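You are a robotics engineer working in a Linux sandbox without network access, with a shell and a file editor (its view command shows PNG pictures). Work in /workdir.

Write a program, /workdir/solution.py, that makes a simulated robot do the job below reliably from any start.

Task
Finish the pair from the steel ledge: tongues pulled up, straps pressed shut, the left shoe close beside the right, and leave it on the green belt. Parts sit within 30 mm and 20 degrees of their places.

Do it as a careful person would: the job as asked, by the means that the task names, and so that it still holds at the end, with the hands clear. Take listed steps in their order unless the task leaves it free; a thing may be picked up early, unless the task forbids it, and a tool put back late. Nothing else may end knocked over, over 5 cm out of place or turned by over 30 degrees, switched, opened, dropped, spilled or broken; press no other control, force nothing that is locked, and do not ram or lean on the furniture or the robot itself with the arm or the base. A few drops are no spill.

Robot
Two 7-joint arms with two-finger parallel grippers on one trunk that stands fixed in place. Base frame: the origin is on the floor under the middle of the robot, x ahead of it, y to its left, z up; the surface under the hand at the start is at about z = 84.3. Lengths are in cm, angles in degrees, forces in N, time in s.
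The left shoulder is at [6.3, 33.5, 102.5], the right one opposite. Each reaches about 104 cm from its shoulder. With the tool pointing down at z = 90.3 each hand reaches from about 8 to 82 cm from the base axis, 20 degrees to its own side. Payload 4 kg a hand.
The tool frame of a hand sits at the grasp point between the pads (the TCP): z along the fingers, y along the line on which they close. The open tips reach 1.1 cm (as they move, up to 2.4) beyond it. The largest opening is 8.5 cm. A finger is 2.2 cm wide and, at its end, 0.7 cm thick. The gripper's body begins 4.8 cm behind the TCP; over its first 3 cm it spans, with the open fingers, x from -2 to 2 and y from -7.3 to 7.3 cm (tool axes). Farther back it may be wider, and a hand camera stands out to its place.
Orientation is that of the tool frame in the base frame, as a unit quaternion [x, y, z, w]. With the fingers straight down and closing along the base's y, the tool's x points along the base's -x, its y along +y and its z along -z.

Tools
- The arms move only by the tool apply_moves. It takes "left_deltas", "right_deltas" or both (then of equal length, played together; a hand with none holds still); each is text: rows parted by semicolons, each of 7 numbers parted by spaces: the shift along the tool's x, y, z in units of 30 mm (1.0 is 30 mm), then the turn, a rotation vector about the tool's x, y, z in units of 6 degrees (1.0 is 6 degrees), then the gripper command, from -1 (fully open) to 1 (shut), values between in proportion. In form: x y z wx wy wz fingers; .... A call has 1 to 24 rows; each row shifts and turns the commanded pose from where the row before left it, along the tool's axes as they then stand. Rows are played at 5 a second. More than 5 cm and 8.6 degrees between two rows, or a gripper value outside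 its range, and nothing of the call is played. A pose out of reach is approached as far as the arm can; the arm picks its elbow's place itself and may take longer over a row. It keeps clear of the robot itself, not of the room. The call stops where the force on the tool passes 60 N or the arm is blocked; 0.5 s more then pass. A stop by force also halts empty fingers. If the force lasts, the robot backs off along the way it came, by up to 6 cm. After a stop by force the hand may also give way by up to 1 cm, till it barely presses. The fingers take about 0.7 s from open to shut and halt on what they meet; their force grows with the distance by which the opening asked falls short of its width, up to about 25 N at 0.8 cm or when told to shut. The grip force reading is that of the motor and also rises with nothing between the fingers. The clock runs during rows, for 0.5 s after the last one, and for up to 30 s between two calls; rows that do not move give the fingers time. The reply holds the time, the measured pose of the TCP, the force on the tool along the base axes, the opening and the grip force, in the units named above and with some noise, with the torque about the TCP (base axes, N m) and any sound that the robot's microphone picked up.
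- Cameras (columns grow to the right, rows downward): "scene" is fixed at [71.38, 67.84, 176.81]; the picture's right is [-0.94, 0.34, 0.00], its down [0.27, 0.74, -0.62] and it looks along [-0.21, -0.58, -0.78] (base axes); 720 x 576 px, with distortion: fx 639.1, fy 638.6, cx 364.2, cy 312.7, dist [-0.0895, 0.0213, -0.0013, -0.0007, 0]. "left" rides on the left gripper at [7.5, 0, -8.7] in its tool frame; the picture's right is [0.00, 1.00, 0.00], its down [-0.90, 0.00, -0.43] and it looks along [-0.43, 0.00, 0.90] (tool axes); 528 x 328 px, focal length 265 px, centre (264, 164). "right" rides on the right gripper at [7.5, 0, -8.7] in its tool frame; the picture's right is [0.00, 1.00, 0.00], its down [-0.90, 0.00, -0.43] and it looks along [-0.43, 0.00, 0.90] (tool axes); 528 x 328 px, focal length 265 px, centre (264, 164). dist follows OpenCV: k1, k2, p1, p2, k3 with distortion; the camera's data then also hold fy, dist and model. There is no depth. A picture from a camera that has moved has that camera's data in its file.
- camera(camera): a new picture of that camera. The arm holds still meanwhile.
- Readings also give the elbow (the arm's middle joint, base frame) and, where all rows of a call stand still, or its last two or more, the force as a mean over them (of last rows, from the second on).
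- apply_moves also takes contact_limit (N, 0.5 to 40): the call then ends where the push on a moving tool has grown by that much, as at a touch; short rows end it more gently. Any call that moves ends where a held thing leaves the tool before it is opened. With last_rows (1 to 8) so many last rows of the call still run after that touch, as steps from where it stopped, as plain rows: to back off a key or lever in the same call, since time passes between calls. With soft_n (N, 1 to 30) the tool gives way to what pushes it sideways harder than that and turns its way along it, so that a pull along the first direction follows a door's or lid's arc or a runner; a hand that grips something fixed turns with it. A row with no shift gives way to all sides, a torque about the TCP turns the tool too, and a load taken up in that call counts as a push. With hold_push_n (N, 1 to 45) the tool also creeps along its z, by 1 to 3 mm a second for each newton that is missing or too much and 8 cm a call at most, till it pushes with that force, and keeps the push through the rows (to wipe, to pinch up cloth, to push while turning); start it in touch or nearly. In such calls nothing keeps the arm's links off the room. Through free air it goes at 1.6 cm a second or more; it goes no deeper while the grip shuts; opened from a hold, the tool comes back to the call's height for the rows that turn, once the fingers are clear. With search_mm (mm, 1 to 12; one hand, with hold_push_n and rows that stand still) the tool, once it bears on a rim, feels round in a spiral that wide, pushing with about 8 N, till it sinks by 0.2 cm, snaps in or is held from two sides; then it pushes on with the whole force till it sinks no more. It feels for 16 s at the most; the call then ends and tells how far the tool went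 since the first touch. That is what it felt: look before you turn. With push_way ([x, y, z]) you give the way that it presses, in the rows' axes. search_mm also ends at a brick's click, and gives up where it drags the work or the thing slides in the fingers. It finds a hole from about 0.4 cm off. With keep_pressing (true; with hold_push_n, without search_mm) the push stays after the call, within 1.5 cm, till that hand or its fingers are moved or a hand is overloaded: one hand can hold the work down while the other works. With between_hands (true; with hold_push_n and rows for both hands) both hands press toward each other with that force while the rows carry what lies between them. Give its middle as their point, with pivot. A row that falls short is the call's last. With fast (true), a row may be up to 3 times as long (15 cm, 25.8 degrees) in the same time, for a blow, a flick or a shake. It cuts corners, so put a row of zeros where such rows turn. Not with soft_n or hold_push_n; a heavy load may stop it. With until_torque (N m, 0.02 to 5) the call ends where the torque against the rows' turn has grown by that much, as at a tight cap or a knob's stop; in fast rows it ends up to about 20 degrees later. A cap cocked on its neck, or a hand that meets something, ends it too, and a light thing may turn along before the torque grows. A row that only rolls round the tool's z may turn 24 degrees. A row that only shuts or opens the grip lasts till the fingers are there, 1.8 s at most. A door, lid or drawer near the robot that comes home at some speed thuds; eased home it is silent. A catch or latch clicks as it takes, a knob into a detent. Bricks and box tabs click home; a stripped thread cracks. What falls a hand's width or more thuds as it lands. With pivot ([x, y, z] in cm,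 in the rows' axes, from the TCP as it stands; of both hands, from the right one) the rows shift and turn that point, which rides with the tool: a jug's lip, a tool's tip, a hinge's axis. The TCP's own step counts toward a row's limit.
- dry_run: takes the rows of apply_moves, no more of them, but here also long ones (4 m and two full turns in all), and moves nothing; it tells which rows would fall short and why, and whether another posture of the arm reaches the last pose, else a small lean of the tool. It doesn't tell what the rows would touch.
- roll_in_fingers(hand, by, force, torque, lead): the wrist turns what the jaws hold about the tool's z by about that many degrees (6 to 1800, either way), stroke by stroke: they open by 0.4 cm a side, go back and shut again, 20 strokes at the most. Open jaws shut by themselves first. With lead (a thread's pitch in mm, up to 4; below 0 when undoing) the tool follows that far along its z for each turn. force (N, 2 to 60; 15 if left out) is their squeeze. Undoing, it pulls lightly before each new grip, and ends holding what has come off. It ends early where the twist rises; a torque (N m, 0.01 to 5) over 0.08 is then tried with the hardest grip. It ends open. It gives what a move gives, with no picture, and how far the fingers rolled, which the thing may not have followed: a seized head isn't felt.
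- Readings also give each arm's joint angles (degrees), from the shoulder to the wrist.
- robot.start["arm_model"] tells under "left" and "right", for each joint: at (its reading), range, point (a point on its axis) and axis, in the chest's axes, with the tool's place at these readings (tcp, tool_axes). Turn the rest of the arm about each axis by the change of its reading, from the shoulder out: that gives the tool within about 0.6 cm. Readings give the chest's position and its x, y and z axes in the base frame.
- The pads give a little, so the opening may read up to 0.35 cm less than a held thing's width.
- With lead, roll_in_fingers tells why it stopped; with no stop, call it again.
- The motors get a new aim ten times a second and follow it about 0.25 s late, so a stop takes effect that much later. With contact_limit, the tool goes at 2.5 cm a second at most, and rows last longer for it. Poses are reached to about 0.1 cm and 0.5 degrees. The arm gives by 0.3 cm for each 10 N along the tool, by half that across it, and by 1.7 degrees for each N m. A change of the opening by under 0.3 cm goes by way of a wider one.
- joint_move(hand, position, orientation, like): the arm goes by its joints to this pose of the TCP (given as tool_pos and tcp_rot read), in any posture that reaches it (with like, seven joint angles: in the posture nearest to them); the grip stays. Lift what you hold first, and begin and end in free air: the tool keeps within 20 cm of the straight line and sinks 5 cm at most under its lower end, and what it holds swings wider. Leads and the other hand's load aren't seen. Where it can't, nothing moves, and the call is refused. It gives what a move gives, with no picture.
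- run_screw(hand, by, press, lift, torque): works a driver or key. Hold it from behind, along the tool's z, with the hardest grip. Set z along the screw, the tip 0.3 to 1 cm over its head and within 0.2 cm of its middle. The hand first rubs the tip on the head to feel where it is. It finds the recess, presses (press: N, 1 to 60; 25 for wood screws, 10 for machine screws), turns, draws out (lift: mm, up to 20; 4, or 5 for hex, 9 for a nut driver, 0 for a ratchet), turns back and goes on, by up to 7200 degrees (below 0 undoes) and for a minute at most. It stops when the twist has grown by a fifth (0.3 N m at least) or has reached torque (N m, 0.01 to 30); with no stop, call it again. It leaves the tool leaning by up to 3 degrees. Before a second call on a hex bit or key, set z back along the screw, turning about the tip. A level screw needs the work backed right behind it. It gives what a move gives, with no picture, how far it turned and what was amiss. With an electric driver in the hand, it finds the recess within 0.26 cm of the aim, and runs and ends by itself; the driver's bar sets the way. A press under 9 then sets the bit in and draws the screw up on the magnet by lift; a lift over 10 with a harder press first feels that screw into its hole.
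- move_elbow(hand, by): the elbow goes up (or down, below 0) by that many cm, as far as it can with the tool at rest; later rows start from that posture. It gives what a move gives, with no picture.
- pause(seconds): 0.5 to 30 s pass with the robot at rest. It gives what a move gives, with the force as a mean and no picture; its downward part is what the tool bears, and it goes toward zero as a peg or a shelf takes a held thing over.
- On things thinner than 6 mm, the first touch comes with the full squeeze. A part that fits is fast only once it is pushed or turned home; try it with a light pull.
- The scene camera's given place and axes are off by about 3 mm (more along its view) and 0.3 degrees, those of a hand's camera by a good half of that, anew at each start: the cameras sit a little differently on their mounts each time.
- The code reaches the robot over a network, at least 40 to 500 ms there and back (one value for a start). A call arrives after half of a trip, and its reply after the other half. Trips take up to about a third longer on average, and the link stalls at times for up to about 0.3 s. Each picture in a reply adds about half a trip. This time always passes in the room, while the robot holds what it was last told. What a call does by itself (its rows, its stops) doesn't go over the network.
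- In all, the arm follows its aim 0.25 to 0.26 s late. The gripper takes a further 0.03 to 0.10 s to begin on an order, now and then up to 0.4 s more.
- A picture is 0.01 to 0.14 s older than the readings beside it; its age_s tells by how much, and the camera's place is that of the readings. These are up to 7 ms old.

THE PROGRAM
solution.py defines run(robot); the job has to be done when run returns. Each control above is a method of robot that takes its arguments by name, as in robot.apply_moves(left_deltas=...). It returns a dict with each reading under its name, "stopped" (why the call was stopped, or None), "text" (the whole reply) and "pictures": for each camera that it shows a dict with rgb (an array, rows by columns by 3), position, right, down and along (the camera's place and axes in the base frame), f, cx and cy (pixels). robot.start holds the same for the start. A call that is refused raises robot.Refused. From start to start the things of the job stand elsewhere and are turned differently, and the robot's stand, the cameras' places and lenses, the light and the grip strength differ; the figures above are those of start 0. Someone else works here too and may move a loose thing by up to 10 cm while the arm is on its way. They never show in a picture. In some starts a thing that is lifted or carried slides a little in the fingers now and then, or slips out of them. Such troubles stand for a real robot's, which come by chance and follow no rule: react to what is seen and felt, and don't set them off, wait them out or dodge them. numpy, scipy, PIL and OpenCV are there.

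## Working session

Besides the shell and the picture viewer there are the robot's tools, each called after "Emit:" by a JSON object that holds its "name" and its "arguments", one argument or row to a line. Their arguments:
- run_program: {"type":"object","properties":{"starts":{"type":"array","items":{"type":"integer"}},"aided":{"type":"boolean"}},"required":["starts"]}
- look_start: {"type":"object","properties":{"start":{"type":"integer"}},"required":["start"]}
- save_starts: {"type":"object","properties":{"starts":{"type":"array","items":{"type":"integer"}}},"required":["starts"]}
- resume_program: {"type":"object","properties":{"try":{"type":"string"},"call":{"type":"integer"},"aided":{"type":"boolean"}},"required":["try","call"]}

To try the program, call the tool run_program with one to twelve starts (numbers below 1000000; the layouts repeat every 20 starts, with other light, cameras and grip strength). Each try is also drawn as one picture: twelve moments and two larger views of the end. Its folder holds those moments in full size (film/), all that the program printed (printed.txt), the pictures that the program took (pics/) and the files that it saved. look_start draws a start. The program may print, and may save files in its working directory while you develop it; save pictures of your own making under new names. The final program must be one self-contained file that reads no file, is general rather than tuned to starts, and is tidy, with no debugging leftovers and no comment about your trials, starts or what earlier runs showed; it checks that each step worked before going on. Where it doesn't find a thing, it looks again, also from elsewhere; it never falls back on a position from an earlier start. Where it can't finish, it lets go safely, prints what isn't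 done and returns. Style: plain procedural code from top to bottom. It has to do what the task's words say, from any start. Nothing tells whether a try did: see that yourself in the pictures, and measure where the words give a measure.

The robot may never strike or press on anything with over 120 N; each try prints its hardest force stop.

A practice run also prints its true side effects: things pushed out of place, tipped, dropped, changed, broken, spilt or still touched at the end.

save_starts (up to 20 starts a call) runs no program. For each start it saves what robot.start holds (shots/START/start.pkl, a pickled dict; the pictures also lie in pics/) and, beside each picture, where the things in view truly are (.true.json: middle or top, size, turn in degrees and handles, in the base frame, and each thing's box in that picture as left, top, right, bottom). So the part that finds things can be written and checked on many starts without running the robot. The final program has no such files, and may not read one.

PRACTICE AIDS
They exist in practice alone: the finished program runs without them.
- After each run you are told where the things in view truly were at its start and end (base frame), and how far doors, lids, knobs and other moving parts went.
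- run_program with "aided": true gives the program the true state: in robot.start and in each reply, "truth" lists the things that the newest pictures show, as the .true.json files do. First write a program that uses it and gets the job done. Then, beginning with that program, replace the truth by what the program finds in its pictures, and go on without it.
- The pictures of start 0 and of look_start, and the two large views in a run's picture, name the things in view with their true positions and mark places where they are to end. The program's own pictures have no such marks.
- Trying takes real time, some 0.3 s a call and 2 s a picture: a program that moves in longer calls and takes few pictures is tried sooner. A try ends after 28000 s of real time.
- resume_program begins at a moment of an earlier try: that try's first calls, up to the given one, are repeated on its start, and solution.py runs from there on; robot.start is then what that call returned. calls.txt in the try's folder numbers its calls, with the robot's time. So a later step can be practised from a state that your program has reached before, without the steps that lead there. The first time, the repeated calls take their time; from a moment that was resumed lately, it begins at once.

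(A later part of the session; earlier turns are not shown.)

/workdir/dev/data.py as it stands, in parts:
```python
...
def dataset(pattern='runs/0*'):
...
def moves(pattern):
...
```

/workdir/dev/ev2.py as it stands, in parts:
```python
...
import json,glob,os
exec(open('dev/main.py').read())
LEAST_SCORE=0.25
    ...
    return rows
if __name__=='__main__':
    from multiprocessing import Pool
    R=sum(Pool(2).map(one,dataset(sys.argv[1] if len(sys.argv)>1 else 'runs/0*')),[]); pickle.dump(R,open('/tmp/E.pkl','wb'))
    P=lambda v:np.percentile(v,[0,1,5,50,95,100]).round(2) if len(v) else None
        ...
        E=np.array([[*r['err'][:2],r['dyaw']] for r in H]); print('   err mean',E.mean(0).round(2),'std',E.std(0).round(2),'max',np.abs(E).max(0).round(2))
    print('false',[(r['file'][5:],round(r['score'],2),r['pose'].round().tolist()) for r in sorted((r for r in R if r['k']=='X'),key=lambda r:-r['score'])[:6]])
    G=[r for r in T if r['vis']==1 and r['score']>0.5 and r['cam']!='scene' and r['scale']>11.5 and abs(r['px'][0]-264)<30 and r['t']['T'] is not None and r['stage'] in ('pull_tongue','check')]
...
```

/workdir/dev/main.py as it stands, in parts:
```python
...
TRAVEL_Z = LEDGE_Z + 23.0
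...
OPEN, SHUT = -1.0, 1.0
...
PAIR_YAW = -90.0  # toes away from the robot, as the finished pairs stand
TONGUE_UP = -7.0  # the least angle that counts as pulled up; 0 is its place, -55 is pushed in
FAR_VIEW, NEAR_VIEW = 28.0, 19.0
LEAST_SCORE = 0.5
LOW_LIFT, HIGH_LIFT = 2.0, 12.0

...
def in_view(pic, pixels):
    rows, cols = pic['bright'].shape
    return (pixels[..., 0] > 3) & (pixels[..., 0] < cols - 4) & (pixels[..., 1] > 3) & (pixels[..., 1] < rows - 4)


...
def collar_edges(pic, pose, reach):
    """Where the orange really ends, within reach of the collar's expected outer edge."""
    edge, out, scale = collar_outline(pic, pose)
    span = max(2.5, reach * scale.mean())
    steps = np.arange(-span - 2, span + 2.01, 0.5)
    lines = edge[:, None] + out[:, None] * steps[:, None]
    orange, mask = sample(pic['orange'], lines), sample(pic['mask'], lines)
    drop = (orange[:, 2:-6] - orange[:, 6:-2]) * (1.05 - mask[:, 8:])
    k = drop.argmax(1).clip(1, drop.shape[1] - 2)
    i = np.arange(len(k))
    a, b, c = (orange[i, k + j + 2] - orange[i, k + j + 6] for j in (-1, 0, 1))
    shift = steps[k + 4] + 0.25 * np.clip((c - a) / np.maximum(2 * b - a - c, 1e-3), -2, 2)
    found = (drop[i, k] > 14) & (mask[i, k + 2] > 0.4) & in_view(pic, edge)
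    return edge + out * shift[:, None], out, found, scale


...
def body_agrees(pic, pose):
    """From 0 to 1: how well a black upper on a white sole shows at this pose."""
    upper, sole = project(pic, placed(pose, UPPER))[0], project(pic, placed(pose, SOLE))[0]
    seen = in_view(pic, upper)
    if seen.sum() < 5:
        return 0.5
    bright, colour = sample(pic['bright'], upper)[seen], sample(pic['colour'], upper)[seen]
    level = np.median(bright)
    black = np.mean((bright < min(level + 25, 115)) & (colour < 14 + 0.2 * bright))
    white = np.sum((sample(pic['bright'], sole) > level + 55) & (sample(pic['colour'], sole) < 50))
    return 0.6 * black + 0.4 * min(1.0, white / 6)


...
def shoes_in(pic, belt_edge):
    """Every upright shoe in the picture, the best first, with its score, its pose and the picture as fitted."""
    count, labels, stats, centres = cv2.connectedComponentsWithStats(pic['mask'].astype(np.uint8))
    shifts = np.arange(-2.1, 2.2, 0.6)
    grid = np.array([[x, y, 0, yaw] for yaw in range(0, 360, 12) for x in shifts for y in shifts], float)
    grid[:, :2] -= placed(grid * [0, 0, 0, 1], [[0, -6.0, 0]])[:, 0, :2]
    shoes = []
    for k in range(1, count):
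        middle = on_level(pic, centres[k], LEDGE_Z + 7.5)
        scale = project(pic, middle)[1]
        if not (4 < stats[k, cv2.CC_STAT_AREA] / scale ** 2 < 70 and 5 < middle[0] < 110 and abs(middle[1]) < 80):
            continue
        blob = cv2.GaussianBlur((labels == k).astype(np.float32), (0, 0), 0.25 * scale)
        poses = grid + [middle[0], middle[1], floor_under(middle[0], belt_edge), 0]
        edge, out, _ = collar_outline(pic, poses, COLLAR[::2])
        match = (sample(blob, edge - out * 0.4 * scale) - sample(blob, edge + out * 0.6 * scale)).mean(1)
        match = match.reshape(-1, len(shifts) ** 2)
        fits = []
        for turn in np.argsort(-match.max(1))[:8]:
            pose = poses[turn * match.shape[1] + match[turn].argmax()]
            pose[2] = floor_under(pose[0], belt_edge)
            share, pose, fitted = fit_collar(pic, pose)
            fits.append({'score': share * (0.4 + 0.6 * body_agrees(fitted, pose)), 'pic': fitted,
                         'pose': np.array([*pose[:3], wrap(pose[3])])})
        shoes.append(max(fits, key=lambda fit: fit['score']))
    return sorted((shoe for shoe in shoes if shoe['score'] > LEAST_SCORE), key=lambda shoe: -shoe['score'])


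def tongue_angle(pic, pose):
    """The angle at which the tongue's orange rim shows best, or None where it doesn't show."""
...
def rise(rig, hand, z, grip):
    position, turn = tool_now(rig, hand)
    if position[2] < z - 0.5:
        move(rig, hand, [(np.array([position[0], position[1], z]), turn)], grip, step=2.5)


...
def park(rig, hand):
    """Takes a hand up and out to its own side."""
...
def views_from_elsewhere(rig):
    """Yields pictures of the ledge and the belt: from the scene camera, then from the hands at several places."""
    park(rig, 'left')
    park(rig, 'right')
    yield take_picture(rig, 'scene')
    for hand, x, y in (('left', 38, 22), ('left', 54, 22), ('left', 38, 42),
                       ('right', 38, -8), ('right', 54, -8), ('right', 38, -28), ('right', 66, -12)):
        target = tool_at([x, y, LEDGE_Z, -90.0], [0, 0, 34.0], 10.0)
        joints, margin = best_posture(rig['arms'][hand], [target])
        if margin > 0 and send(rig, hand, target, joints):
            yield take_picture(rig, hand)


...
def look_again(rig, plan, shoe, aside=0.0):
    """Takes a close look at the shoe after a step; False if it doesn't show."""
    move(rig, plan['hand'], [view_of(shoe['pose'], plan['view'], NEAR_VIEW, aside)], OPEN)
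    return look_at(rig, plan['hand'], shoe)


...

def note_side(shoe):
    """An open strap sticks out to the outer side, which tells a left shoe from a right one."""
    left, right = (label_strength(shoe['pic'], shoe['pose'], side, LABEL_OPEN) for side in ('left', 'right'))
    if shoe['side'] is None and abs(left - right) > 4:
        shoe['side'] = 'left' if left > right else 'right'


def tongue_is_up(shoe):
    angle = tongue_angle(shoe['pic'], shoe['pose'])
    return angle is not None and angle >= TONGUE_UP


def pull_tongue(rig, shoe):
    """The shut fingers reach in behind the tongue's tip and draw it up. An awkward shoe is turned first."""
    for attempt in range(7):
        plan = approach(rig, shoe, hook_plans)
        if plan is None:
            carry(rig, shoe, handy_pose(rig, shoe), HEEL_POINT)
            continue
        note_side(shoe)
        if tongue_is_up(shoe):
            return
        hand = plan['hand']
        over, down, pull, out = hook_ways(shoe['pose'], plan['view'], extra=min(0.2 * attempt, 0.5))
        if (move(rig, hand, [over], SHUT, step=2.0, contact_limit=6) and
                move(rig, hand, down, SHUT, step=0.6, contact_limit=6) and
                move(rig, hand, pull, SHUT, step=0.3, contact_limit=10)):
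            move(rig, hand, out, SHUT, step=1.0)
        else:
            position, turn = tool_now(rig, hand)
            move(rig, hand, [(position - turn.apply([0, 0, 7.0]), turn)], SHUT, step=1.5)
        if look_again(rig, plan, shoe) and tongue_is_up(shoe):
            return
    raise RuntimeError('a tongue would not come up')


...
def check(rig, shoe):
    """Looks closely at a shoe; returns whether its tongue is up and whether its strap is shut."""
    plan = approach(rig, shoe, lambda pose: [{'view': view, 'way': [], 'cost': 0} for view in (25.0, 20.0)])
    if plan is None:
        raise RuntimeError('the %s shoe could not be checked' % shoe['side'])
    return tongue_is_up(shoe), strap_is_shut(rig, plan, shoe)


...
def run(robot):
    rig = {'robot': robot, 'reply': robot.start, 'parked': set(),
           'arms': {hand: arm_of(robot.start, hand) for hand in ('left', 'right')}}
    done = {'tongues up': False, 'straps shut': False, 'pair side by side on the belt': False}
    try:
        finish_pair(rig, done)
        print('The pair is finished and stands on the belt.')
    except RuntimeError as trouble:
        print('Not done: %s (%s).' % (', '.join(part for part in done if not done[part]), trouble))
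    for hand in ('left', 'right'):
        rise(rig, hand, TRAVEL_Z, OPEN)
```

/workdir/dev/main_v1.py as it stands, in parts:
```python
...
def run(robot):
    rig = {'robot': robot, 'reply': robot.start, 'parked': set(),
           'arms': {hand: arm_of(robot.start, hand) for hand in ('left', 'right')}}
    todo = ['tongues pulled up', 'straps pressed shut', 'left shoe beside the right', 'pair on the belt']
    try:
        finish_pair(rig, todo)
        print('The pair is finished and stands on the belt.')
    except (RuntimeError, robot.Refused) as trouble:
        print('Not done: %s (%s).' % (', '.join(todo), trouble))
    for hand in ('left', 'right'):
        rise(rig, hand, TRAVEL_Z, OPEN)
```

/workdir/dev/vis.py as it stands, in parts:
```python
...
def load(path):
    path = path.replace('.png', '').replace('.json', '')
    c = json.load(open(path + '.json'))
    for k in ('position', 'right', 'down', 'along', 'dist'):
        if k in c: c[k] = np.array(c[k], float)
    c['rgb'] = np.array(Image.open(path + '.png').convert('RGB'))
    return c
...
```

View /tmp/o.png

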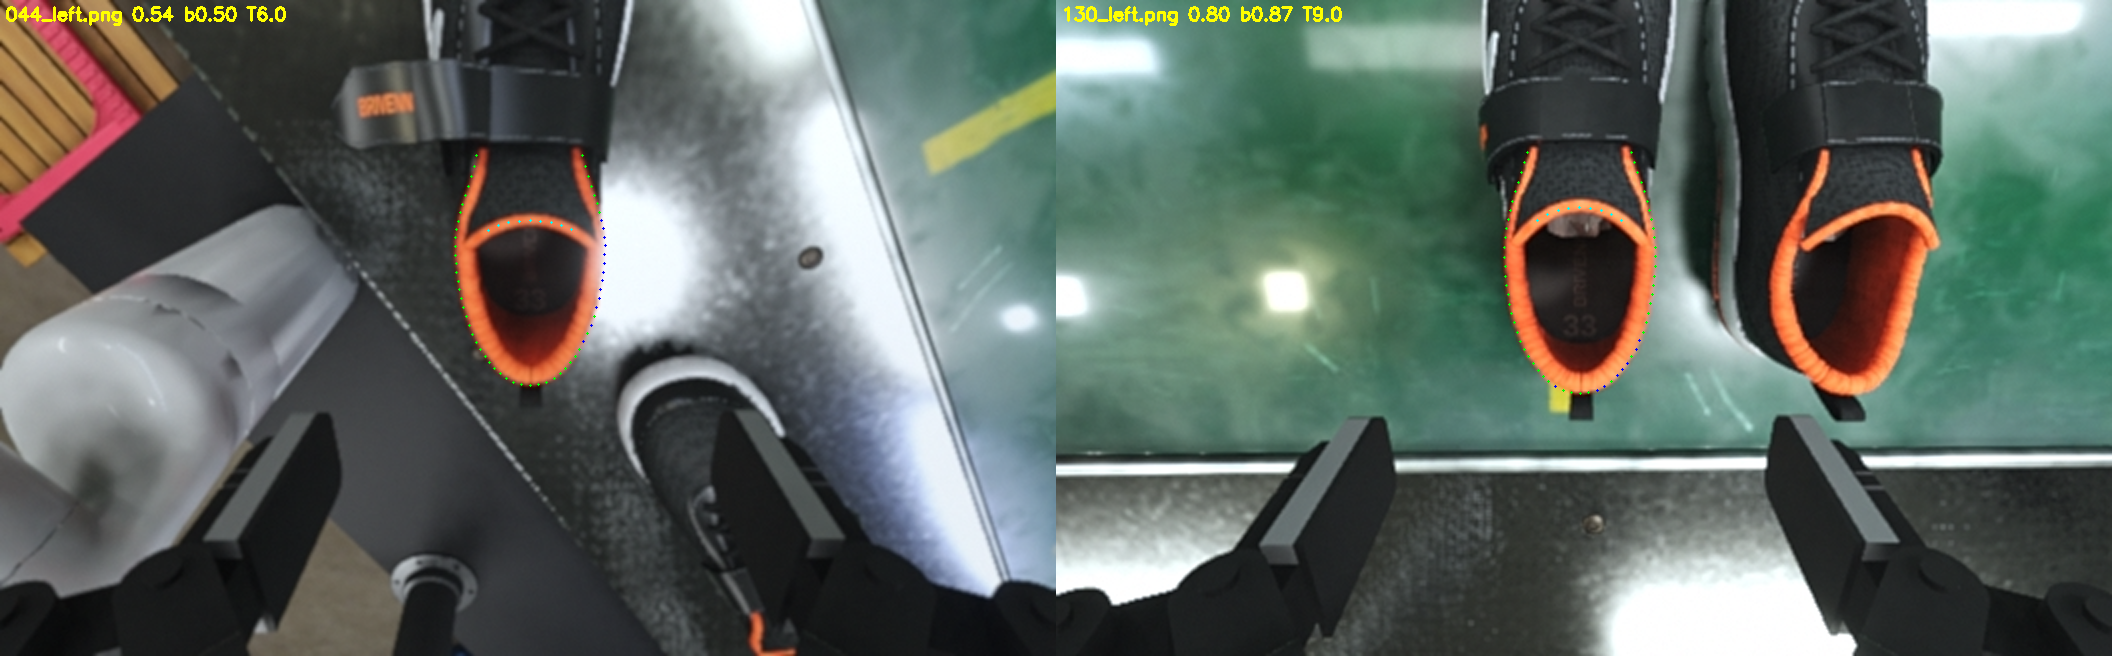

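```bash
cd /workdir && python3 - <<'EOF'
s=open('dev/main.py').read()
s=s.replace("found = (drop[i, k] > 14) & (mask[i, k + 2] > 0.4) & in_view(pic, edge)","found = (drop[i, k] > 14) & (mask[i, k] + mask[i, k + 2] > 0.4) & in_view(pic, edge)")
s=s.replace("    if seen.sum() < 5:\n        return 0.5\n","    if seen.sum() < 5:\n        return 0.7\n")
s=s.replace("(0.4 + 0.6 * body_agrees(fitted, pose))","(0.5 + 0.5 * body_agrees(fitted, pose))")
open('dev/main.py','w').write(s)
e=open('dev/ev2.py').read()
e=e.replace("if __name__=='__main__':","""def starts():
    out=[]
    for d in sorted(glob.glob('shots/*'))+sorted(glob.glob('runs/0[1-9]*')):
        s=int(d.split('start')[1] if 'start' in d else d.split('/')[1])%20
        th={t['name']:t for c in ('scene','left','right') for t in json.load(open(f'shots/{s}/pics/000_{c}.true.json'))['things']}
        tr={k[0].upper():{'pose':[*th[k+' shoe of junior size']['centre'][:2],85.0,th[k+' shoe of junior size']['yaw']],'T':None,'S':[None]*3} for k in ('left','right')}
        for c in ('scene','left','right'): out.append({'file':d+'/pics/000_%s.png'%c,'cam':c,'truth':tr,'stage':'start','run':'start%d'%s})
    return out
if __name__=='__main__':""").replace("dataset(sys.argv[1] if len(sys.argv)>1 else 'runs/0*'))","dataset(sys.argv[1] if len(sys.argv)>1 else 'runs/0*')+starts())")
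e=e.replace("round(r['score'],2),r['pose']","round(float(r['score']),2),r['pose']")
open('dev/ev2.py','w').write(e)
EOF
time python3 dev/ev2.py
```

```text
near 231 231 score [0.71 0.73 0.79 0.88 0.97 0.98] body [0.6  0.6  0.67 0.8  1.   1.  ]
   err mean [-0.01  0.01 -0.05] std [0.13 0.13 0.37] max [0.33 0.35 1.1 ]
far 140 140 score [0.74 0.77 0.81 0.93 0.97 0.98] body [0.7  0.79 0.87 1.   1.   1.  ]
   err mean [-0.    0.    0.07] std [0.14 0.14 0.36] max [0.44 0.47 0.95]
side 159 152 score [0.   0.23 0.6  0.84 0.97 0.98] body [0.58 0.62 0.67 0.84 1.   1.  ]
   err mean [-0.04  0.02  0.07] std [0.18 0.14 0.5 ] max [0.69 0.47 1.59]
scene 112 109 score [0.   0.   0.69 0.89 0.97 0.98] body [0.76 0.77 0.92 1.   1.   1.  ]
   err mean [-0.07 -0.01  0.11] std [0.55 0.47 1.18] max [1.3  1.21 6.84]
false [('/3/pics/000_scene.png', 0.44, [29.0, 30.0, 85.0, 92.0]), ('010_start27/pics/000_scene.png', 0.39, [22.0, 54.0, 85.0, -4.0]), ('/16/pics/000_scene.png', 0.39, [49.0, 9.0, 85.0, 143.0]), ('/1/pics/000_scene.png', 0.38, [31.0, 36.0, 85.0, -179.0]), ('009_start1/pics/108_scene.png', 0.38, [31.0, 36.0, 85.0, -178.0]), ('009_start1/pics/088_scene.png', 0.38, [31.0, 36.0, 85.0, -178.0])]
tongue -60 -50 [(24, array([-3.  , -3.  , -3.  , -3.  , -2.15, -2.  ]))]
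tongue -50 -20 [(0, None)]
tongue -20 -5 [(6, array([-0.2 , -0.15,  0.05,  1.7 ,  3.15,  3.6 ]))]
tongue -5 3 [(21, array([-1.9 , -1.82, -1.5 ,  0.3 ,  1.2 ,  1.8 ]))]
tongue 3 15 [(40, array([-3.  , -3.  , -2.52, -0.8 ,  0.31,  1.  ]))]
real	0m36.522s
user	1m7.698s
sys	0m2.545s
```

```bash
cd /workdir && python3 - <<'EOF'
s=open('dev/main.py').read()
s=s.replace("LEAST_SCORE = 0.5\n","LEAST_SCORE = 0.55\n")
s=s.replace("TONGUE_UP = -7.0  # the least angle that counts as pulled up; 0 is its place, -55 is pushed in\n",
 "TONGUE_AIM, TONGUE_LEAST = -4.0, -9.0  # a tongue's place is 0; pushed in, it stands at -55\n")
s=s.replace('''def tongue_is_up(shoe):
    angle = tongue_angle(shoe['pic'], shoe['pose'])
    return angle is not None and angle >= TONGUE_UP
''','''def tongue_is_up(shoe, least):
    angle = tongue_angle(shoe['pic'], shoe['pose'])
    return angle is not None and angle >= least
''')
s=s.replace('''        note_side(shoe)
        if tongue_is_up(shoe):
''','''        note_side(shoe)
        least = TONGUE_AIM if attempt < 4 else TONGUE_LEAST
        if tongue_is_up(shoe, least):
''').replace("look_again(rig, plan, shoe) and tongue_is_up(shoe):","look_again(rig, plan, shoe) and tongue_is_up(shoe, least):")
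s=s.replace("return tongue_is_up(shoe), strap","return tongue_is_up(shoe, TONGUE_LEAST), strap")
s=s.replace('''    except RuntimeError as trouble:''','''    except (RuntimeError, robot.Refused) as trouble:''')
s=s.replace('''    for hand in ('left', 'right'):
        rise(rig, hand, TRAVEL_Z, OPEN)
''','''    park(rig, 'left')
    park(rig, 'right')
''')
open('dev/main.py','w').write(s)
EOF
cat dev/main.py dev/harness.py > solution.py
```

```text
(no output)
```

Emit:
{"name": "run_program", "arguments": {
  "starts": [35,36,37,38,39,53,41,44],
  "aided": true
}}

```text
start 35: the program ran to its end; ended at 175 s after 101 calls; force stops 0; side effects: none; picture: runs/011_start35/film.png
truly, at the start (base frame, cm): green belt top [65.0, 0.0, 84.3], turned -90.0 degrees; left shoe of junior size middle [37.5, 22.4, 89.7], turned 90.0 degrees; right shoe of junior size middle [27.0, -1.2, 89.7], turned 40.0 degrees; left shoe strap middle middle [37.1, 19.9, 93.5], turned to 28.8 degrees (shut 0.0, open 54.0); left shoe strap root middle [37.3, 22.6, 93.2], turned to 7.6 degrees (shut 0.0, open 33.0); left shoe strap middle [37.3, 17.4, 93.2], turned to 32.0 degrees (shut 0.0, open 57.0); left shoe tongue middle [39.5, 22.4, 92.1], turned to -55.0 degrees (shut 0.0, open -55.0); paper wad middle [35.9, 22.3, 88.5], turned 90.0 degrees; right shoe tongue middle [28.3, -2.8, 92.2], turned to -55.0 degrees (shut 0.0, open -55.0); right shoe strap middle middle [28.8, 0.4, 92.9], turned to 11.0 degrees (shut 0.0, open 36.0); right shoe strap middle [30.8, 1.2, 91.5], turned to 20.0 degrees (shut 0.0, open 45.0); right shoe strap root middle [26.7, -1.2, 93.1], turned to 2.7 degrees (shut 0.0, open 28.0); paper wad middle [25.9, -0.1, 88.5], turned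 41.0 degrees; finished right shoe strap middle [59.2, 50.5, 89.9], turned to 0.1 degrees (shut 0.0, open 47.0); finished right shoe strap middle middle [60.2, 51.6, 91.8], turned to -0.0 degrees (shut 0.0, open 45.0); finished right shoe tongue middle [58.2, 54.2, 92.8], turned to -0.0 degrees (shut 0.0, open -55.0)
truly, at the end (base frame, cm): green belt top [65.0, 0.0, 84.3], turned -90.0 degrees; left shoe of junior size middle [61.4, 4.8, 89.0], turned -90.0 degrees; right shoe of junior size middle [61.1, -5.0, 89.0], turned -90.0 degrees; finished right shoe tongue middle [58.2, 54.2, 92.8], turned to -0.0 degrees (shut 0.0, open -55.0); finished right shoe strap middle middle [60.2, 51.6, 91.8], turned to -0.0 degrees (shut 0.0, open 45.0); finished right shoe strap root middle [60.7, 54.2, 92.4], turned to 0.0 degrees (shut 0.0, open 32.0); finished right shoe strap middle [59.2, 50.5, 89.9], turned to 0.1 degrees (shut 0.0, open 47.0); finished left shoe tongue middle [60.1, 65.0, 92.8], turned to -0.0 degrees (shut 0.0, open -55.0); finished right shoe of junior size middle [60.5, 53.9, 89.0], turned -95.0 degrees; finished left shoe strap root middle [62.5, 64.6, 92.4], turned to 0.0 degrees (shut 0.0, open 32.0); finished left shoe strap middle middle [62.5, 67.2, 91.8], turned to -0.0 degrees (shut 0.0, open 45.0); finished left shoe of junior size middle [62.4, 64.8, 89.0], turned -94.0 degrees
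truly, parts that move: left shoe strap middle turns from 0 (shut) to 54 (open) degrees: 28.8 at the start, 0.3 to 28.8 on the way, 0.8 at the end; left shoe strap root turns from 0 (shut) to 33 (open) degrees: 7.6 at the start, -0.1 to 8 on the way, 0.6 at the end; left shoe strap turns from 0 (shut) to 57 (open) degrees: 32 at the start, -2.9 to 32 on the way, -2.9 at the end; left shoe tongue turns from 0 (shut) to -55 (open) degrees: -55 at the start, -55 to 3.3 on the way, 3.2 at the end; right shoe tongue turns from 0 (shut) to -55 (open) degrees: -55 at the start, -55 to 5.7 on the way, 5.6 at the end; right shoe strap middle turns from 0 (shut) to 36 (open) degrees: 11 at the start, -4 to 11 on the way, -4 at the end; right shoe strap turns from 0 (shut) to 45 (open) degrees: 20 at the start, 0.1 to 20 on the way, 0.7 at the end; right shoe strap root turns from 0 (shut) to 28 (open) degrees: 2.7 at the start, 0 to 3.3 on the way, 3.2 at the end
The pair is finished and stands on the belt.

start 36: the program ran to its end; ended at 207 s after 101 calls; force stops 0; side effects: none; picture: runs/011_start36/film.png
truly, at the start (base frame, cm): green belt top [80.0, 0.0, 84.3], turned -90.0 degrees; left shoe of junior size middle [53.0, 30.1, 89.7], turned 11.0 degrees; right shoe of junior size middle [50.1, -2.8, 89.7], turned -140.0 degrees; left shoe strap middle [48.2, 29.4, 93.2], turned to 32.0 degrees (shut 0.0, open 57.0); left shoe strap middle middle [50.6, 30.0, 93.5], turned to 28.8 degrees (shut 0.0, open 54.0); left shoe strap root middle [53.2, 30.4, 93.2], turned to 7.6 degrees (shut 0.0, open 33.0); left shoe tongue middle [53.5, 28.1, 92.2], turned to -55.0 degrees (shut 0.0, open -55.0); right shoe strap middle middle [48.3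, -4.5, 92.9], turned to 11.0 degrees (shut 0.0, open 36.0); right shoe strap middle [46.3, -5.3, 91.5], turned to 20.0 degrees (shut 0.0, open 45.0); right shoe strap root middle [50.3, -2.8, 93.1], turned to 2.7 degrees (shut 0.0, open 28.0); right shoe tongue middle [48.8, -1.3, 92.2], turned to -55.0 degrees (shut 0.0, open -55.0); paper wad middle [52.7, 31.6, 88.5], turned 11.0 degrees; paper wad middle [51.2, -4.0, 88.5], turned -139.0 degrees
truly, at the end (base frame, cm): green belt top [80.0, 0.0, 84.3], turned -90.0 degrees; left shoe of junior size middle [71.7, 4.8, 89.0], turned -91.0 degrees; right shoe of junior size middle [71.3, -5.1, 89.0], turned -90.0 degrees
truly, parts that move: left shoe strap turns from 0 (shut) to 57 (open) degrees: 32 at the start, -2.7 to 32 on the way, -1.7 at the end; left shoe strap middle turns from 0 (shut) to 54 (open) degrees: 28.8 at the start, 0.1 to 28.8 on the way, 1.3 at the end; left shoe strap root turns from 0 (shut) to 33 (open) degrees: 7.6 at the start, -0.5 to 7.6 on the way, -0.5 at the end; left shoe tongue turns from 0 (shut) to -55 (open) degrees: -55 at the start, -55 to 6.8 on the way, 6.8 at the end; right shoe strap middle turns from 0 (shut) to 36 (open) degrees: 11 at the start, -1.6 to 11 on the way, -1.6 at the end; right shoe strap turns from 0 (shut) to 45 (open) degrees: 20 at the start, -1.4 to 20 on the way, 3.7 at the end; right shoe strap root turns from 0 (shut) to 28 (open) degrees: 2.7 at the start, -0.5 to 2.9 on the way, 0.4 at the end; right shoe tongue turns from 0 (shut) to -55 (open) degrees: -55 at the start, -55 to 0.5 on the way, 0.5 at the end
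The pair is finished and stands on the belt.

start 37: the program ran to its end; ended at 191 s after 98 calls; force stops 0; side effects: none; picture: runs/011_start37/film.png
truly, at the start (base frame, cm): green belt top [70.0, -10.0, 84.3], turned -90.0 degrees; left shoe of junior size middle [40.7, 22.7, 89.7], turned 37.0 degrees; right shoe of junior size middle [43.6, -5.4, 89.7], turned 115.0 degrees; left shoe strap middle middle [38.5, 21.6, 93.5], turned to 28.8 degrees (shut 0.0, open 54.0); left shoe strap root middle [40.8, 23.1, 93.2], turned to 7.6 degrees (shut 0.0, open 33.0); left shoe strap middle [36.6, 19.9, 93.2], turned to 32.0 degrees (shut 0.0, open 57.0); left shoe tongue middle [42.0, 21.1, 92.2], turned to -55.0 degrees (shut 0.0, open -55.0); paper wad middle [39.7, 24.0, 88.5], turned 37.0 degrees; right shoe strap root middle [43.6, -5.7, 93.1], turned to 2.7 degrees (shut 0.0, open 28.0); right shoe strap middle [42.3, -1.2, 91.5], turned to 20.0 degrees (shut 0.0, open 45.0); right shoe strap middle middle [42.5, -3.3, 92.9], turned to 11.0 degrees (shut 0.0, open 36.0); right shoe tongue middle [45.5, -4.6, 92.1], turned to -55.0 degrees (shut 0.0, open -55.0); paper wad middle [42.2, -6.2, 88.5], turned 116.0 degrees; finished right shoe strap middle [64.2, 40.5, 89.9], turned to 0.1 degrees (shut 0.0, open 47.0); finished right shoe strap middle middle [65.2, 41.6, 91.8], turned to -0.0 degrees (shut 0.0, open 45.0); finished right shoe tongue middle [63.2, 44.2, 92.8], turned to -0.0 degrees (shut 0.0, open -55.0)
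truly, at the end (base frame, cm): green belt top [70.0, -10.0, 84.3], turned -90.0 degrees; left shoe of junior size middle [68.2, 4.9, 89.0], turned -94.0 degrees; right shoe of junior size middle [66.7, -5.7, 89.0], turned -96.0 degrees; finished right shoe tongue middle [63.2, 44.2, 92.8], turned to -0.0 degrees (shut 0.0, open -55.0); finished right shoe strap root middle [65.7, 44.2, 92.4], turned to 0.0 degrees (shut 0.0, open 32.0); finished right shoe strap middle middle [65.2, 41.6, 91.8], turned to -0.0 degrees (shut 0.0, open 45.0); finished right shoe strap middle [64.2, 40.5, 89.9], turned to 0.1 degrees (shut 0.0, open 47.0)
truly, parts that move: left shoe strap middle turns from 0 (shut) to 54 (open) degrees: 28.8 at the start, -2.4 to 28.8 on the way, -1.6 at the end; left shoe strap root turns from 0 (shut) to 33 (open) degrees: 7.6 at the start, 0.3 to 7.8 on the way, 3.4 at the end; left shoe strap turns from 0 (shut) to 57 (open) degrees: 32 at the start, -3.3 to 32 on the way, -3.3 at the end; left shoe tongue turns from 0 (shut) to -55 (open) degrees: -55 at the start, -55 to 7.1 on the way, 7.1 at the end; right shoe strap root turns from 0 (shut) to 28 (open) degrees: 2.7 at the start, 0.8 to 2.7 on the way, 1.7 at the end; right shoe strap turns from 0 (shut) to 45 (open) degrees: 20 at the start, -0.3 to 20 on the way, 4.5 at the end; right shoe strap middle turns from 0 (shut) to 36 (open) degrees: 11 at the start, -4.1 to 11 on the way, -3.4 at the end; right shoe tongue turns from 0 (shut) to -55 (open) degrees: -55 at the start, -55 to 6.1 on the way, 6.1 at the end
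The pair is finished and stands on the belt.

start 38: the program ran to its end; ended at 194 s after 97 calls; force stops 0; side effects: none; picture: runs/011_start38/film.png
truly, at the start (base frame, cm): green belt top [70.0, -10.0, 84.3], turned -90.0 degrees; left shoe of junior size middle [38.4, 22.8, 89.7], turned -130.0 degrees; right shoe of junior size middle [43.3, -10.1, 89.7], turned -138.0 degrees; left shoe strap root middle [38.4, 22.5, 93.2], turned to 7.6 degrees (shut 0.0, open 33.0); left shoe strap middle middle [40.3, 24.4, 93.5], turned to 28.8 degrees (shut 0.0, open 54.0); left shoe strap middle [41.7, 26.5, 93.2], turned to 32.0 degrees (shut 0.0, open 57.0); left shoe tongue middle [36.8, 24.1, 92.2], turned to -55.0 degrees (shut 0.0, open -55.0); right shoe strap middle middle [41.5, -11.8, 92.9], turned to 11.0 degrees (shut 0.0, open 36.0); right shoe strap root middle [43.6, -10.1, 93.1], turned to 2.7 degrees (shut 0.0, open 28.0); right shoe strap middle [39.6, -12.7, 91.5], turned to 20.0 degrees (shut 0.0, open 45.0); paper wad middle [39.6, 21.9, 88.5], turned -130.0 degrees; right shoe tongue middle [42.0, -8.6, 92.1], turned to -55.0 degrees (shut 0.0, open -55.0); paper wad middle [44.4, -11.2, 88.5], turned -137.0 degrees; finished right shoe strap middle [64.2, 40.5, 89.9], turned to 0.1 degrees (shut 0.0, open 47.0); finished right shoe strap middle middle [65.2, 41.6, 91.8], turned to -0.0 degrees (shut 0.0, open 45.0); finished right shoe tongue middle [63.2, 44.2, 92.8], turned to -0.0 degrees (shut 0.0, open -55.0)
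truly, at the end (base frame, cm): green belt top [70.0, -10.0, 84.3], turned -90.0 degrees; left shoe of junior size middle [66.1, 4.9, 89.0], turned -91.0 degrees; right shoe of junior size middle [66.1, -5.1, 89.0], turned -90.0 degrees; finished right shoe tongue middle [63.2, 44.2, 92.8], turned to -0.0 degrees (shut 0.0, open -55.0); finished right shoe strap root middle [65.7, 44.2, 92.4], turned to 0.0 degrees (shut 0.0, open 32.0); finished right shoe strap middle middle [65.2, 41.6, 91.8], turned to -0.0 degrees (shut 0.0, open 45.0)
truly, parts that move: left shoe strap root turns from 0 (shut) to 33 (open) degrees: 7.6 at the start, -0.5 to 7.9 on the way, 0.9 at the end; left shoe strap middle turns from 0 (shut) to 54 (open) degrees: 28.8 at the start, -0.9 to 28.8 on the way, 0.7 at the end; left shoe strap turns from 0 (shut) to 57 (open) degrees: 32 at the start, -3.1 to 32 on the way, -3.1 at the end; left shoe tongue turns from 0 (shut) to -55 (open) degrees: -55 at the start, -55 to -2.2 on the way, -2.3 at the end; right shoe strap middle turns from 0 (shut) to 36 (open) degrees: 11 at the start, -2.4 to 11 on the way, -2.4 at the end; right shoe strap root turns from 0 (shut) to 28 (open) degrees: 2.7 at the start, 0.6 to 2.8 on the way, 1.2 at the end; right shoe strap turns from 0 (shut) to 45 (open) degrees: 20 at the start, -1.6 to 20 on the way, 2.5 at the end; right shoe tongue turns from 0 (shut) to -55 (open) degrees: -55 at the start, -55 to 7 on the way, 7 at the end
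The pair is finished and stands on the belt.

start 39: the program ran to its end; ended at 178 s after 97 calls; force stops 0; side effects: none; picture: runs/011_start39/film.png
truly, at the start (base frame, cm): green belt top [75.0, -10.0, 84.3], turned -90.0 degrees; left shoe of junior size middle [45.6, 18.7, 89.7], turned -172.0 degrees; right shoe of junior size middle [38.9, -7.5, 89.7], turned -84.0 degrees; left shoe strap root middle [45.4, 18.5, 93.2], turned to 7.6 degrees (shut 0.0, open 33.0); left shoe strap middle middle [48.1, 18.6, 93.5], turned to 28.8 degrees (shut 0.0, open 54.0); left shoe strap middle [50.5, 19.2, 93.2], turned to 32.0 degrees (shut 0.0, open 57.0); left shoe tongue middle [45.3, 20.7, 92.2], turned to -55.0 degrees (shut 0.0, open -55.0); right shoe strap middle middle [39.2, -9.9, 92.9], turned to 11.0 degrees (shut 0.0, open 36.0); right shoe strap root middle [39.0, -7.2, 93.1], turned to 2.7 degrees (shut 0.0, open 28.0); right shoe tongue middle [36.9, -7.6, 92.2], turned to -55.0 degrees (shut 0.0, open -55.0); right shoe strap middle [38.7, -11.9, 91.5], turned to 20.0 degrees (shut 0.0, open 45.0); paper wad middle [45.9, 17.2, 88.5], turned -172.0 degrees; paper wad middle [40.4, -7.2, 88.5], turned -83.0 degrees; finished right shoe strap middle [69.2, 40.5, 89.9], turned to 0.1 degrees (shut 0.0, open 47.0); finished right shoe strap middle middle [70.2, 41.6, 91.8], turned to -0.0 degrees (shut 0.0, open 45.0); finished right shoe tongue middle [68.2, 44.2, 92.8], turned to -0.0 degrees (shut 0.0, open -55.0)
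truly, at the end (base frame, cm): green belt top [75.0, -10.0, 84.3], turned -90.0 degrees; left shoe of junior size middle [66.5, 4.9, 89.0], turned -90.0 degrees; right shoe of junior size middle [66.4, -5.1, 89.0], turned -90.0 degrees; finished right shoe tongue middle [68.2, 44.2, 92.8], turned to -0.0 degrees (shut 0.0, open -55.0)
truly, parts that move: left shoe strap root turns from 0 (shut) to 33 (open) degrees: 7.6 at the start, -1.8 to 7.6 on the way, -1.5 at the end; left shoe strap middle turns from 0 (shut) to 54 (open) degrees: 28.8 at the start, 2.2 to 28.8 on the way, 2.2 at the end; left shoe strap turns from 0 (shut) to 57 (open) degrees: 32 at the start, -2.9 to 32 on the way, -1.7 at the end; left shoe tongue turns from 0 (shut) to -55 (open) degrees: -55 at the start, -55 to 6.3 on the way, 6.3 at the end; right shoe strap middle turns from 0 (shut) to 36 (open) degrees: 11 at the start, -2.3 to 11 on the way, -2.3 at the end; right shoe strap root turns from 0 (shut) to 28 (open) degrees: 2.7 at the start, 0.7 to 3 on the way, 1.2 at the end; right shoe tongue turns from 0 (shut) to -55 (open) degrees: -55 at the start, -55 to 3.5 on the way, 3.5 at the end; right shoe strap turns from 0 (shut) to 45 (open) degrees: 20 at the start, -1.1 to 20 on the way, 1.9 at the end
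The pair is finished and stands on the belt.

start 53: the program ran to its end; ended at 194 s after 100 calls; force stops 0; side effects: none; picture: runs/011_start53/film.png
truly, at the start (base frame, cm): green belt top [80.0, -10.0, 84.3], turned -90.0 degrees; left shoe of junior size middle [51.8, 29.5, 89.7], turned -109.0 degrees; right shoe of junior size middle [43.9, 3.4, 89.7], turned -13.0 degrees; right shoe tongue middle [43.4, 1.5, 92.2], turned to -55.0 degrees (shut 0.0, open -55.0); left shoe strap root middle [51.9, 29.2, 93.2], turned to 7.6 degrees (shut 0.0, open 33.0); left shoe tongue middle [49.9, 30.1, 92.2], turned to -55.0 degrees (shut 0.0, open -55.0); right shoe strap middle middle [46.3, 3.0, 92.9], turned to 11.0 degrees (shut 0.0, open 36.0); right shoe strap root middle [43.7, 3.7, 93.1], turned to 2.7 degrees (shut 0.0, open 28.0); left shoe strap middle middle [53.0, 31.7, 93.5], turned to 28.8 degrees (shut 0.0, open 54.0); right shoe strap middle [48.1, 1.9, 91.5], turned to 20.0 degrees (shut 0.0, open 45.0); left shoe strap middle [53.6, 34.1, 93.2], turned to 32.0 degrees (shut 0.0, open 57.0); paper wad middle [53.3, 29.1, 88.5], turned -109.0 degrees; paper wad middle [44.1, 5.0, 88.5], turned -12.0 degrees
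truly, at the end (base frame, cm): green belt top [80.0, -10.0, 84.3], turned -90.0 degrees; left shoe of junior size middle [70.5, 5.0, 89.0], turned -89.0 degrees; right shoe of junior size middle [70.6, -5.1, 89.0], turned -89.0 degrees
truly, parts that move: right shoe tongue turns from 0 (shut) to -55 (open) degrees: -55 at the start, -55 to 6.6 on the way, 6.6 at the end; left shoe strap root turns from 0 (shut) to 33 (open) degrees: 7.6 at the start, -2 to 7.6 on the way, -1.6 at the end; left shoe tongue turns from 0 (shut) to -55 (open) degrees: -55 at the start, -55 to 4 on the way, 4 at the end; right shoe strap middle turns from 0 (shut) to 36 (open) degrees: 11 at the start, -0.9 to 11 on the way, -0.9 at the end; right shoe strap root turns from 0 (shut) to 28 (open) degrees: 2.7 at the start, -1.1 to 2.7 on the way, -0.3 at the end; left shoe strap middle turns from 0 (shut) to 54 (open) degrees: 28.8 at the start, 1.4 to 28.8 on the way, 1.4 at the end; right shoe strap turns from 0 (shut) to 45 (open) degrees: 20 at the start, 1 to 20 on the way, 5.9 at the end; left shoe strap turns from 0 (shut) to 57 (open) degrees: 32 at the start, -1.2 to 32 on the way, 2.6 at the end
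The pair is finished and stands on the belt.

start 41: the program ran to its end; ended at 226 s after 100 calls; force stops 0; side effects: none; picture: runs/011_start41/film.png
truly, at the start (base frame, cm): green belt top [80.0, 0.0, 84.3], turned -90.0 degrees; left shoe of junior size middle [42.0, 33.0, 89.7], turned 145.0 degrees; right shoe of junior size middle [48.4, 9.6, 89.7], turned 57.0 degrees; left shoe strap middle middle [43.7, 31.3, 93.5], turned to 28.8 degrees (shut 0.0, open 54.0); left shoe strap root middle [41.6, 33.0, 93.2], turned to 7.6 degrees (shut 0.0, open 33.0); right shoe strap root middle [48.1, 9.5, 93.1], turned to 2.7 degrees (shut 0.0, open 28.0); right shoe tongue middle [50.1, 8.5, 92.2], turned to -55.0 degrees (shut 0.0, open -55.0); left shoe strap middle [45.9, 30.0, 93.2], turned to 32.0 degrees (shut 0.0, open 57.0); left shoe tongue middle [43.1, 34.7, 92.2], turned to -55.0 degrees (shut 0.0, open -55.0); right shoe strap middle middle [49.7, 11.7, 92.9], turned to 11.0 degrees (shut 0.0, open 36.0); paper wad middle [47.0, 10.4, 88.5], turned 58.0 degrees; right shoe strap middle [51.3, 13.0, 91.5], turned to 20.0 degrees (shut 0.0, open 45.0)
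truly, at the end (base frame, cm): green belt top [80.0, 0.0, 84.3], turned -90.0 degrees; left shoe of junior size middle [70.2, 5.7, 89.0], turned -87.0 degrees; right shoe of junior size middle [70.3, -4.8, 89.0], turned -90.0 degrees
truly, parts that move: left shoe strap middle turns from 0 (shut) to 54 (open) degrees: 28.8 at the start, 1.4 to 28.8 on the way, 1.4 at the end; left shoe strap root turns from 0 (shut) to 33 (open) degrees: 7.6 at the start, -1.4 to 7.6 on the way, -1.1 at the end; right shoe strap root turns from 0 (shut) to 28 (open) degrees: 2.7 at the start, -1.9 to 2.9 on the way, -1.3 at the end; right shoe tongue turns from 0 (shut) to -55 (open) degrees: -55 at the start, -55 to 4.5 on the way, 4.5 at the end; left shoe strap turns from 0 (shut) to 57 (open) degrees: 32 at the start, -2.7 to 32 on the way, -0.7 at the end; left shoe tongue turns from 0 (shut) to -55 (open) degrees: -55 at the start, -55 to 12 on the way, 12 at the end; right shoe strap middle turns from 0 (shut) to 36 (open) degrees: 11 at the start, 0.2 to 11 on the way, 0.2 at the end; right shoe strap turns from 0 (shut) to 45 (open) degrees: 20 at the start, 4.3 to 20 on the way, 9 at the end
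The pair is finished and stands on the belt.

start 44: the program ran to its end; ended at 240 s after 123 calls; force stops 0; side effects: none; picture: runs/011_start44/film.png
truly, at the start (base frame, cm): green belt top [65.0, -10.0, 84.3], turned -90.0 degrees; left shoe of junior size middle [36.6, 10.3, 89.7], turned 147.0 degrees; right shoe of junior size middle [30.1, -14.8, 89.7], turned -59.0 degrees; left shoe strap middle middle [38.4, 8.6, 93.5], turned to 28.8 degrees (shut 0.0, open 54.0); left shoe strap root middle [36.2, 10.2, 93.2], turned to 7.6 degrees (shut 0.0, open 33.0); left shoe strap middle [40.6, 7.4, 93.2], turned to 32.0 degrees (shut 0.0, open 57.0); left shoe tongue middle [37.6, 12.0, 92.2], turned to -55.0 degrees (shut 0.0, open -55.0); right shoe strap middle [31.9, -18.9, 91.5], turned to 20.0 degrees (shut 0.0, open 45.0); right shoe strap middle middle [31.4, -16.8, 92.9], turned to 11.0 degrees (shut 0.0, open 36.0); paper wad middle [35.8, 8.9, 88.5], turned 147.0 degrees; right shoe strap root middle [30.1, -14.5, 93.1], turned to 2.7 degrees (shut 0.0, open 28.0); right shoe tongue middle [28.3, -15.8, 92.2], turned to -55.0 degrees (shut 0.0, open -55.0)
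truly, at the end (base frame, cm): green belt top [65.0, -10.0, 84.3], turned -90.0 degrees; left shoe of junior size middle [61.3, 5.6, 89.0], turned -90.0 degrees; right shoe of junior size middle [61.3, -4.8, 89.0], turned -90.0 degrees; finished right shoe tongue middle [58.2, 44.2, 92.8], turned to -0.0 degrees (shut 0.0, open -55.0); finished right shoe strap root middle [60.7, 44.2, 92.4], turned to 0.0 degrees (shut 0.0, open 32.0); finished right shoe strap middle middle [60.2, 41.6, 91.8], turned to -0.0 degrees (shut 0.0, open 45.0); finished right shoe strap middle [59.2, 40.5, 89.9], turned to 0.1 degrees (shut 0.0, open 47.0); finished right shoe of junior size middle [60.5, 43.9, 89.0], turned -95.0 degrees; finished left shoe of junior size middle [62.4, 54.8, 89.0], turned -94.0 degrees
truly, parts that move: left shoe strap middle turns from 0 (shut) to 54 (open) degrees: 28.8 at the start, 0.5 to 28.8 on the way, 0.5 at the end; left shoe strap root turns from 0 (shut) to 33 (open) degrees: 7.6 at the start, 0 to 7.8 on the way, 0.4 at the end; left shoe strap turns from 0 (shut) to 57 (open) degrees: 32 at the start, -2.9 to 32 on the way, -2 at the end; left shoe tongue turns from 0 (shut) to -55 (open) degrees: -55 at the start, -55 to -1.4 on the way, -1.5 at the end; right shoe strap turns from 0 (shut) to 45 (open) degrees: 20 at the start, 2.3 to 20 on the way, 6.7 at the end; right shoe strap middle turns from 0 (shut) to 36 (open) degrees: 11 at the start, -0.2 to 11 on the way, -0.2 at the end; right shoe strap root turns from 0 (shut) to 28 (open) degrees: 2.7 at the start, -1.5 to 3 on the way, -0.8 at the end; right shoe tongue turns from 0 (shut) to -55 (open) degrees: -55 at the start, -55 to 12 on the way, 12 at the end
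The pair is finished and stands on the belt.
```

```bash
cd /workdir && python3 dev/rep.py 011 | grep -E "=====|!!|find|None\}|s- |T-[0-9]+ \{" | cut -c1-260; python3 -c "
import sys; sys.path.insert(0,'dev')
from data import moves; moves('runs/011*')"; grep -A26 "carry \['right" runs/011_start37/log.txt | cut -c1-150 | tail -16;  grep -A16 "press_strap \['right" runs/011_start41/log.txt | cut -c1-170 | tail -9
```

```text
===== runs/011_start35 The pair is finished and stands on the belt.
s92/87/82 s- s98/60 
===== runs/011_start36 The pair is finished and stands on the belt.
===== runs/011_start37 The pair is finished and stands on the belt.
===== runs/011_start38 The pair is finished and stands on the belt.
===== runs/011_start39 The pair is finished and stands on the belt.
===== runs/011_start41 The pair is finished and stands on the belt.
 pull_tongue None: {left 25 0 17} !!14 None ['right hand out of reach, approached as far as the arm can: row 1 (row 1: joint 6 at its end (1 is at t s86 s87 Lo60 Ro5 T-58 s88 T10 =>12.0 4.5 
 carry right: {left 10 1 17 10 2} s87 s81 c64 !!66 None ['left hand out of reach, approached as far as the arm can: row 3 (row 3: joint 4 at its end (1 is at th s90 s76/72 
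===== runs/011_start44 The pair is finished and stands on the belt.
s96/94 s- s95/86 
 pull_tongue None: {left 20 1 1} s90 s85 Lo0 Ro43 T-58 s84 T-6 {None} {right 25 0 7} {right 25 0 8} {left 25 0 18} 
===== runs/011_start53 The pair is finished and stands on the belt.
58 apply_moves left t119 [44.35, -5.31, 90.93] F[-0.5, 2.9, 4.0] w7.08 g32  
      true L [40.4, 22.6, 89.7] 36.0 t0 T7.1 S[3.4, -1.6, -3.3] | R [43.7, -6.0, 89.7] 113.0 t0 T6.1 S[0.9, -0.7, -0.3]
59 apply_moves left t121 [44.2, -5.38, 92.42] F[-0.6, -0.1, -2.4] w7.08 g32  
      true L [40.4, 22.6, 89.7] 36.0 t0 T7.1 S[3.4, -1.6, -3.3] | R [43.6, -6.1, 91.2] 113.0 t1 T6.1 S[1.0, -1.0, -0.1]
60 apply_moves left t126 [57.91, -5.07, 92.9] F[-1.8, -1.8, 2.9] w6.33 g32  
      true L [40.4, 22.6, 89.7] 36.0 t0 T7.1 S[3.4, -1.6, -3.3] | R [58.8, -6.2, 89.3] -149.0 t5 T6.1 S[1.7, -4.1, 5.6]
61 apply_moves left t130 [65.26, -5.48, 92.89] F[-2.7, -0.7, 2.7] w6.27 g30  
      true L [40.4, 22.6, 89.7] 36.0 t0 T7.1 S[3.4, -1.6, -3.3] | R [66.7, -5.5, 89.2] -96.0 t4 T6.1 S[1.7, -4.1, 5.4]
62 apply_moves left t131 [65.28, -5.43, 92.9] F[-1.5, -0.6, 1.6] w6.27 g30  !! stopped in row 3 (left hand): the force on the tool changed by as much 
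      true L [40.4, 22.6, 89.7] 36.0 t0 T7.1 S[3.4, -1.6, -3.3] | R [66.7, -5.4, 89.3] -96.0 t4 T6.1 S[1.7, -4.1, 5.4]
63 apply_moves left t133 [65.32, -5.28, 92.9] F[0.7, -0.4, 0.2] w8.49 g0  
      true L [40.4, 22.6, 89.7] 36.0 t0 T7.1 S[3.4, -1.6, -3.3] | R [66.7, -5.7, 89.0] -96.0 t0 T6.1 S[1.7, -3.4, 4.5]
64 apply_moves left t134 [65.24, -5.38, 99.85] F[0.3, -0.5, -0.2] w8.49 g0  
65 apply_moves left t136 [56.73, -5.07, 101.06] F[0.2, 0.3, 0.9] w8.49 g0  
66 camera left 
    shoes_in [(0.84, [66.84, -5.45, 84.3, -96.27])]
44 camera left 
    shoes_in [(0.79, [47.99, 9.76, 85.0, 56.73])]
45 apply_moves left t107 [49.15, 10.15, 96.81] F[-0.4, 0.2, -0.3] w8.53 g0  
46 apply_moves left t111 [48.81, 9.46, 90.63] F[0.3, -0.5, -0.4] w8.53 g0  
      true L [41.9, 33.0, 89.7] 145.0 t0 T12.0 S[-1.2, 1.4, -0.7] | R [48.2, 9.7, 89.7] 57.0 t0 T4.5 S[-0.7, 1.5, 12.0]
47 apply_moves left t114 [48.82, 9.56, 90.87] F[0.1, 2.8, 4.1] w7.33 g41  
      true L [41.9, 33.0, 89.7] 145.0 t0 T12.0 S[-1.2, 1.4, -0.7] | R [48.1, 9.5, 89.7] 57.0 t0 T4.5 S[-1.9, 2.6, 4.4]
48 apply_moves left t116 [48.79, 9.53, 90.88] F[-0.8, -0.5, 0.5] w8.53 g0  
      true L [41.9, 33.0, 89.7] 145.0 t0 T12.0 S[-1.2, 1.4, -0.7] | R [48.0, 9.5, 89.7] 57.0 t0 T4.5 S[-1.3, 0.2, 9.0]
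```

```bash
cd /workdir && python3 - <<'EOF'
import glob,re,ast,json,numpy as np
for d in sorted(glob.glob('runs/0*')):
    try: L=open(d+'/log.txt').read().split('\n')
    except: continue
    s=int(d.split('start')[1])%20
    th={t['name']:t for c in ('scene','left','right') for t in json.load(open(f'shots/{s}/pics/000_{c}.true.json'))['things']}
    t=[l for l in L if l.startswith('      true')]
    if not t: continue
    for part in t[0][11:].split(' | '):
        m=re.match(r'([LR]) (\[.*?\])',part); c=np.array(ast.literal_eval(m[2])); c0=th[{'L':'left','R':'right'}[m[1]]+' shoe of junior size']['centre']
        if np.linalg.norm(c-c0)>0.5: print(d,m[1],c0,c)
    # width changes while carrying
    ws=[];ins=False;out=[]
    for l in L:
        if l.startswith('>> carry'): ins=True; ws=[]
        elif l.startswith('<< carry'): ins=False; out.append('%.2f-%.2f'%(ws[0],min(ws)) if ws else '-')
        elif ins:
            m=re.search(r' w(\d\.\d\d) g',l)
            if m and float(m[1])<8: ws.append(float(m[1]))
    print(d[5:],out,end='; ')
EOF
```

```text
008_start0 ['7.20-7.20', '7.12-7.12']; 009_start1 ['6.12-5.85', '7.10-7.10', '7.10-7.01']; 009_start2 ['7.18-7.18', '7.12-7.12']; 009_start4 ['6.09-6.09', '7.15-7.15', '7.27-7.27']; 009_start5 ['7.13-7.13', '7.07-7.07']; 010_start26 ['7.15-7.15', '7.09-7.09']; 010_start27 ['7.12-7.12', '7.11-7.09']; 010_start28 ['7.22-7.22', '7.14-7.14']; 010_start29 ['7.18-7.18', '7.09-7.09']; 010_start30 ['7.19-7.19', '7.12-7.12']; 010_start31 ['7.16-7.16', '7.05-7.00']; 010_start33 ['7.18-7.18', '7.13-7.13']; 010_start34 ['7.14-7.14', '7.12-7.12']; 011_start35 ['7.11-7.11', '7.10-7.10']; 011_start36 ['7.15-7.15', '7.10-7.10']; 011_start37 ['7.08-6.27', '7.09-6.95']; 011_start38 ['7.10-7.10', '7.09-7.09']; 011_start39 ['7.18-7.18',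 '7.11-7.11']; 011_start41 ['7.27-7.27', '7.18-6.94']; 011_start44 ['6.13-6.13', '7.16-7.16', '7.07-7.07']; 011_start53 ['7.19-7.19', '7.16-7.16']; 
```

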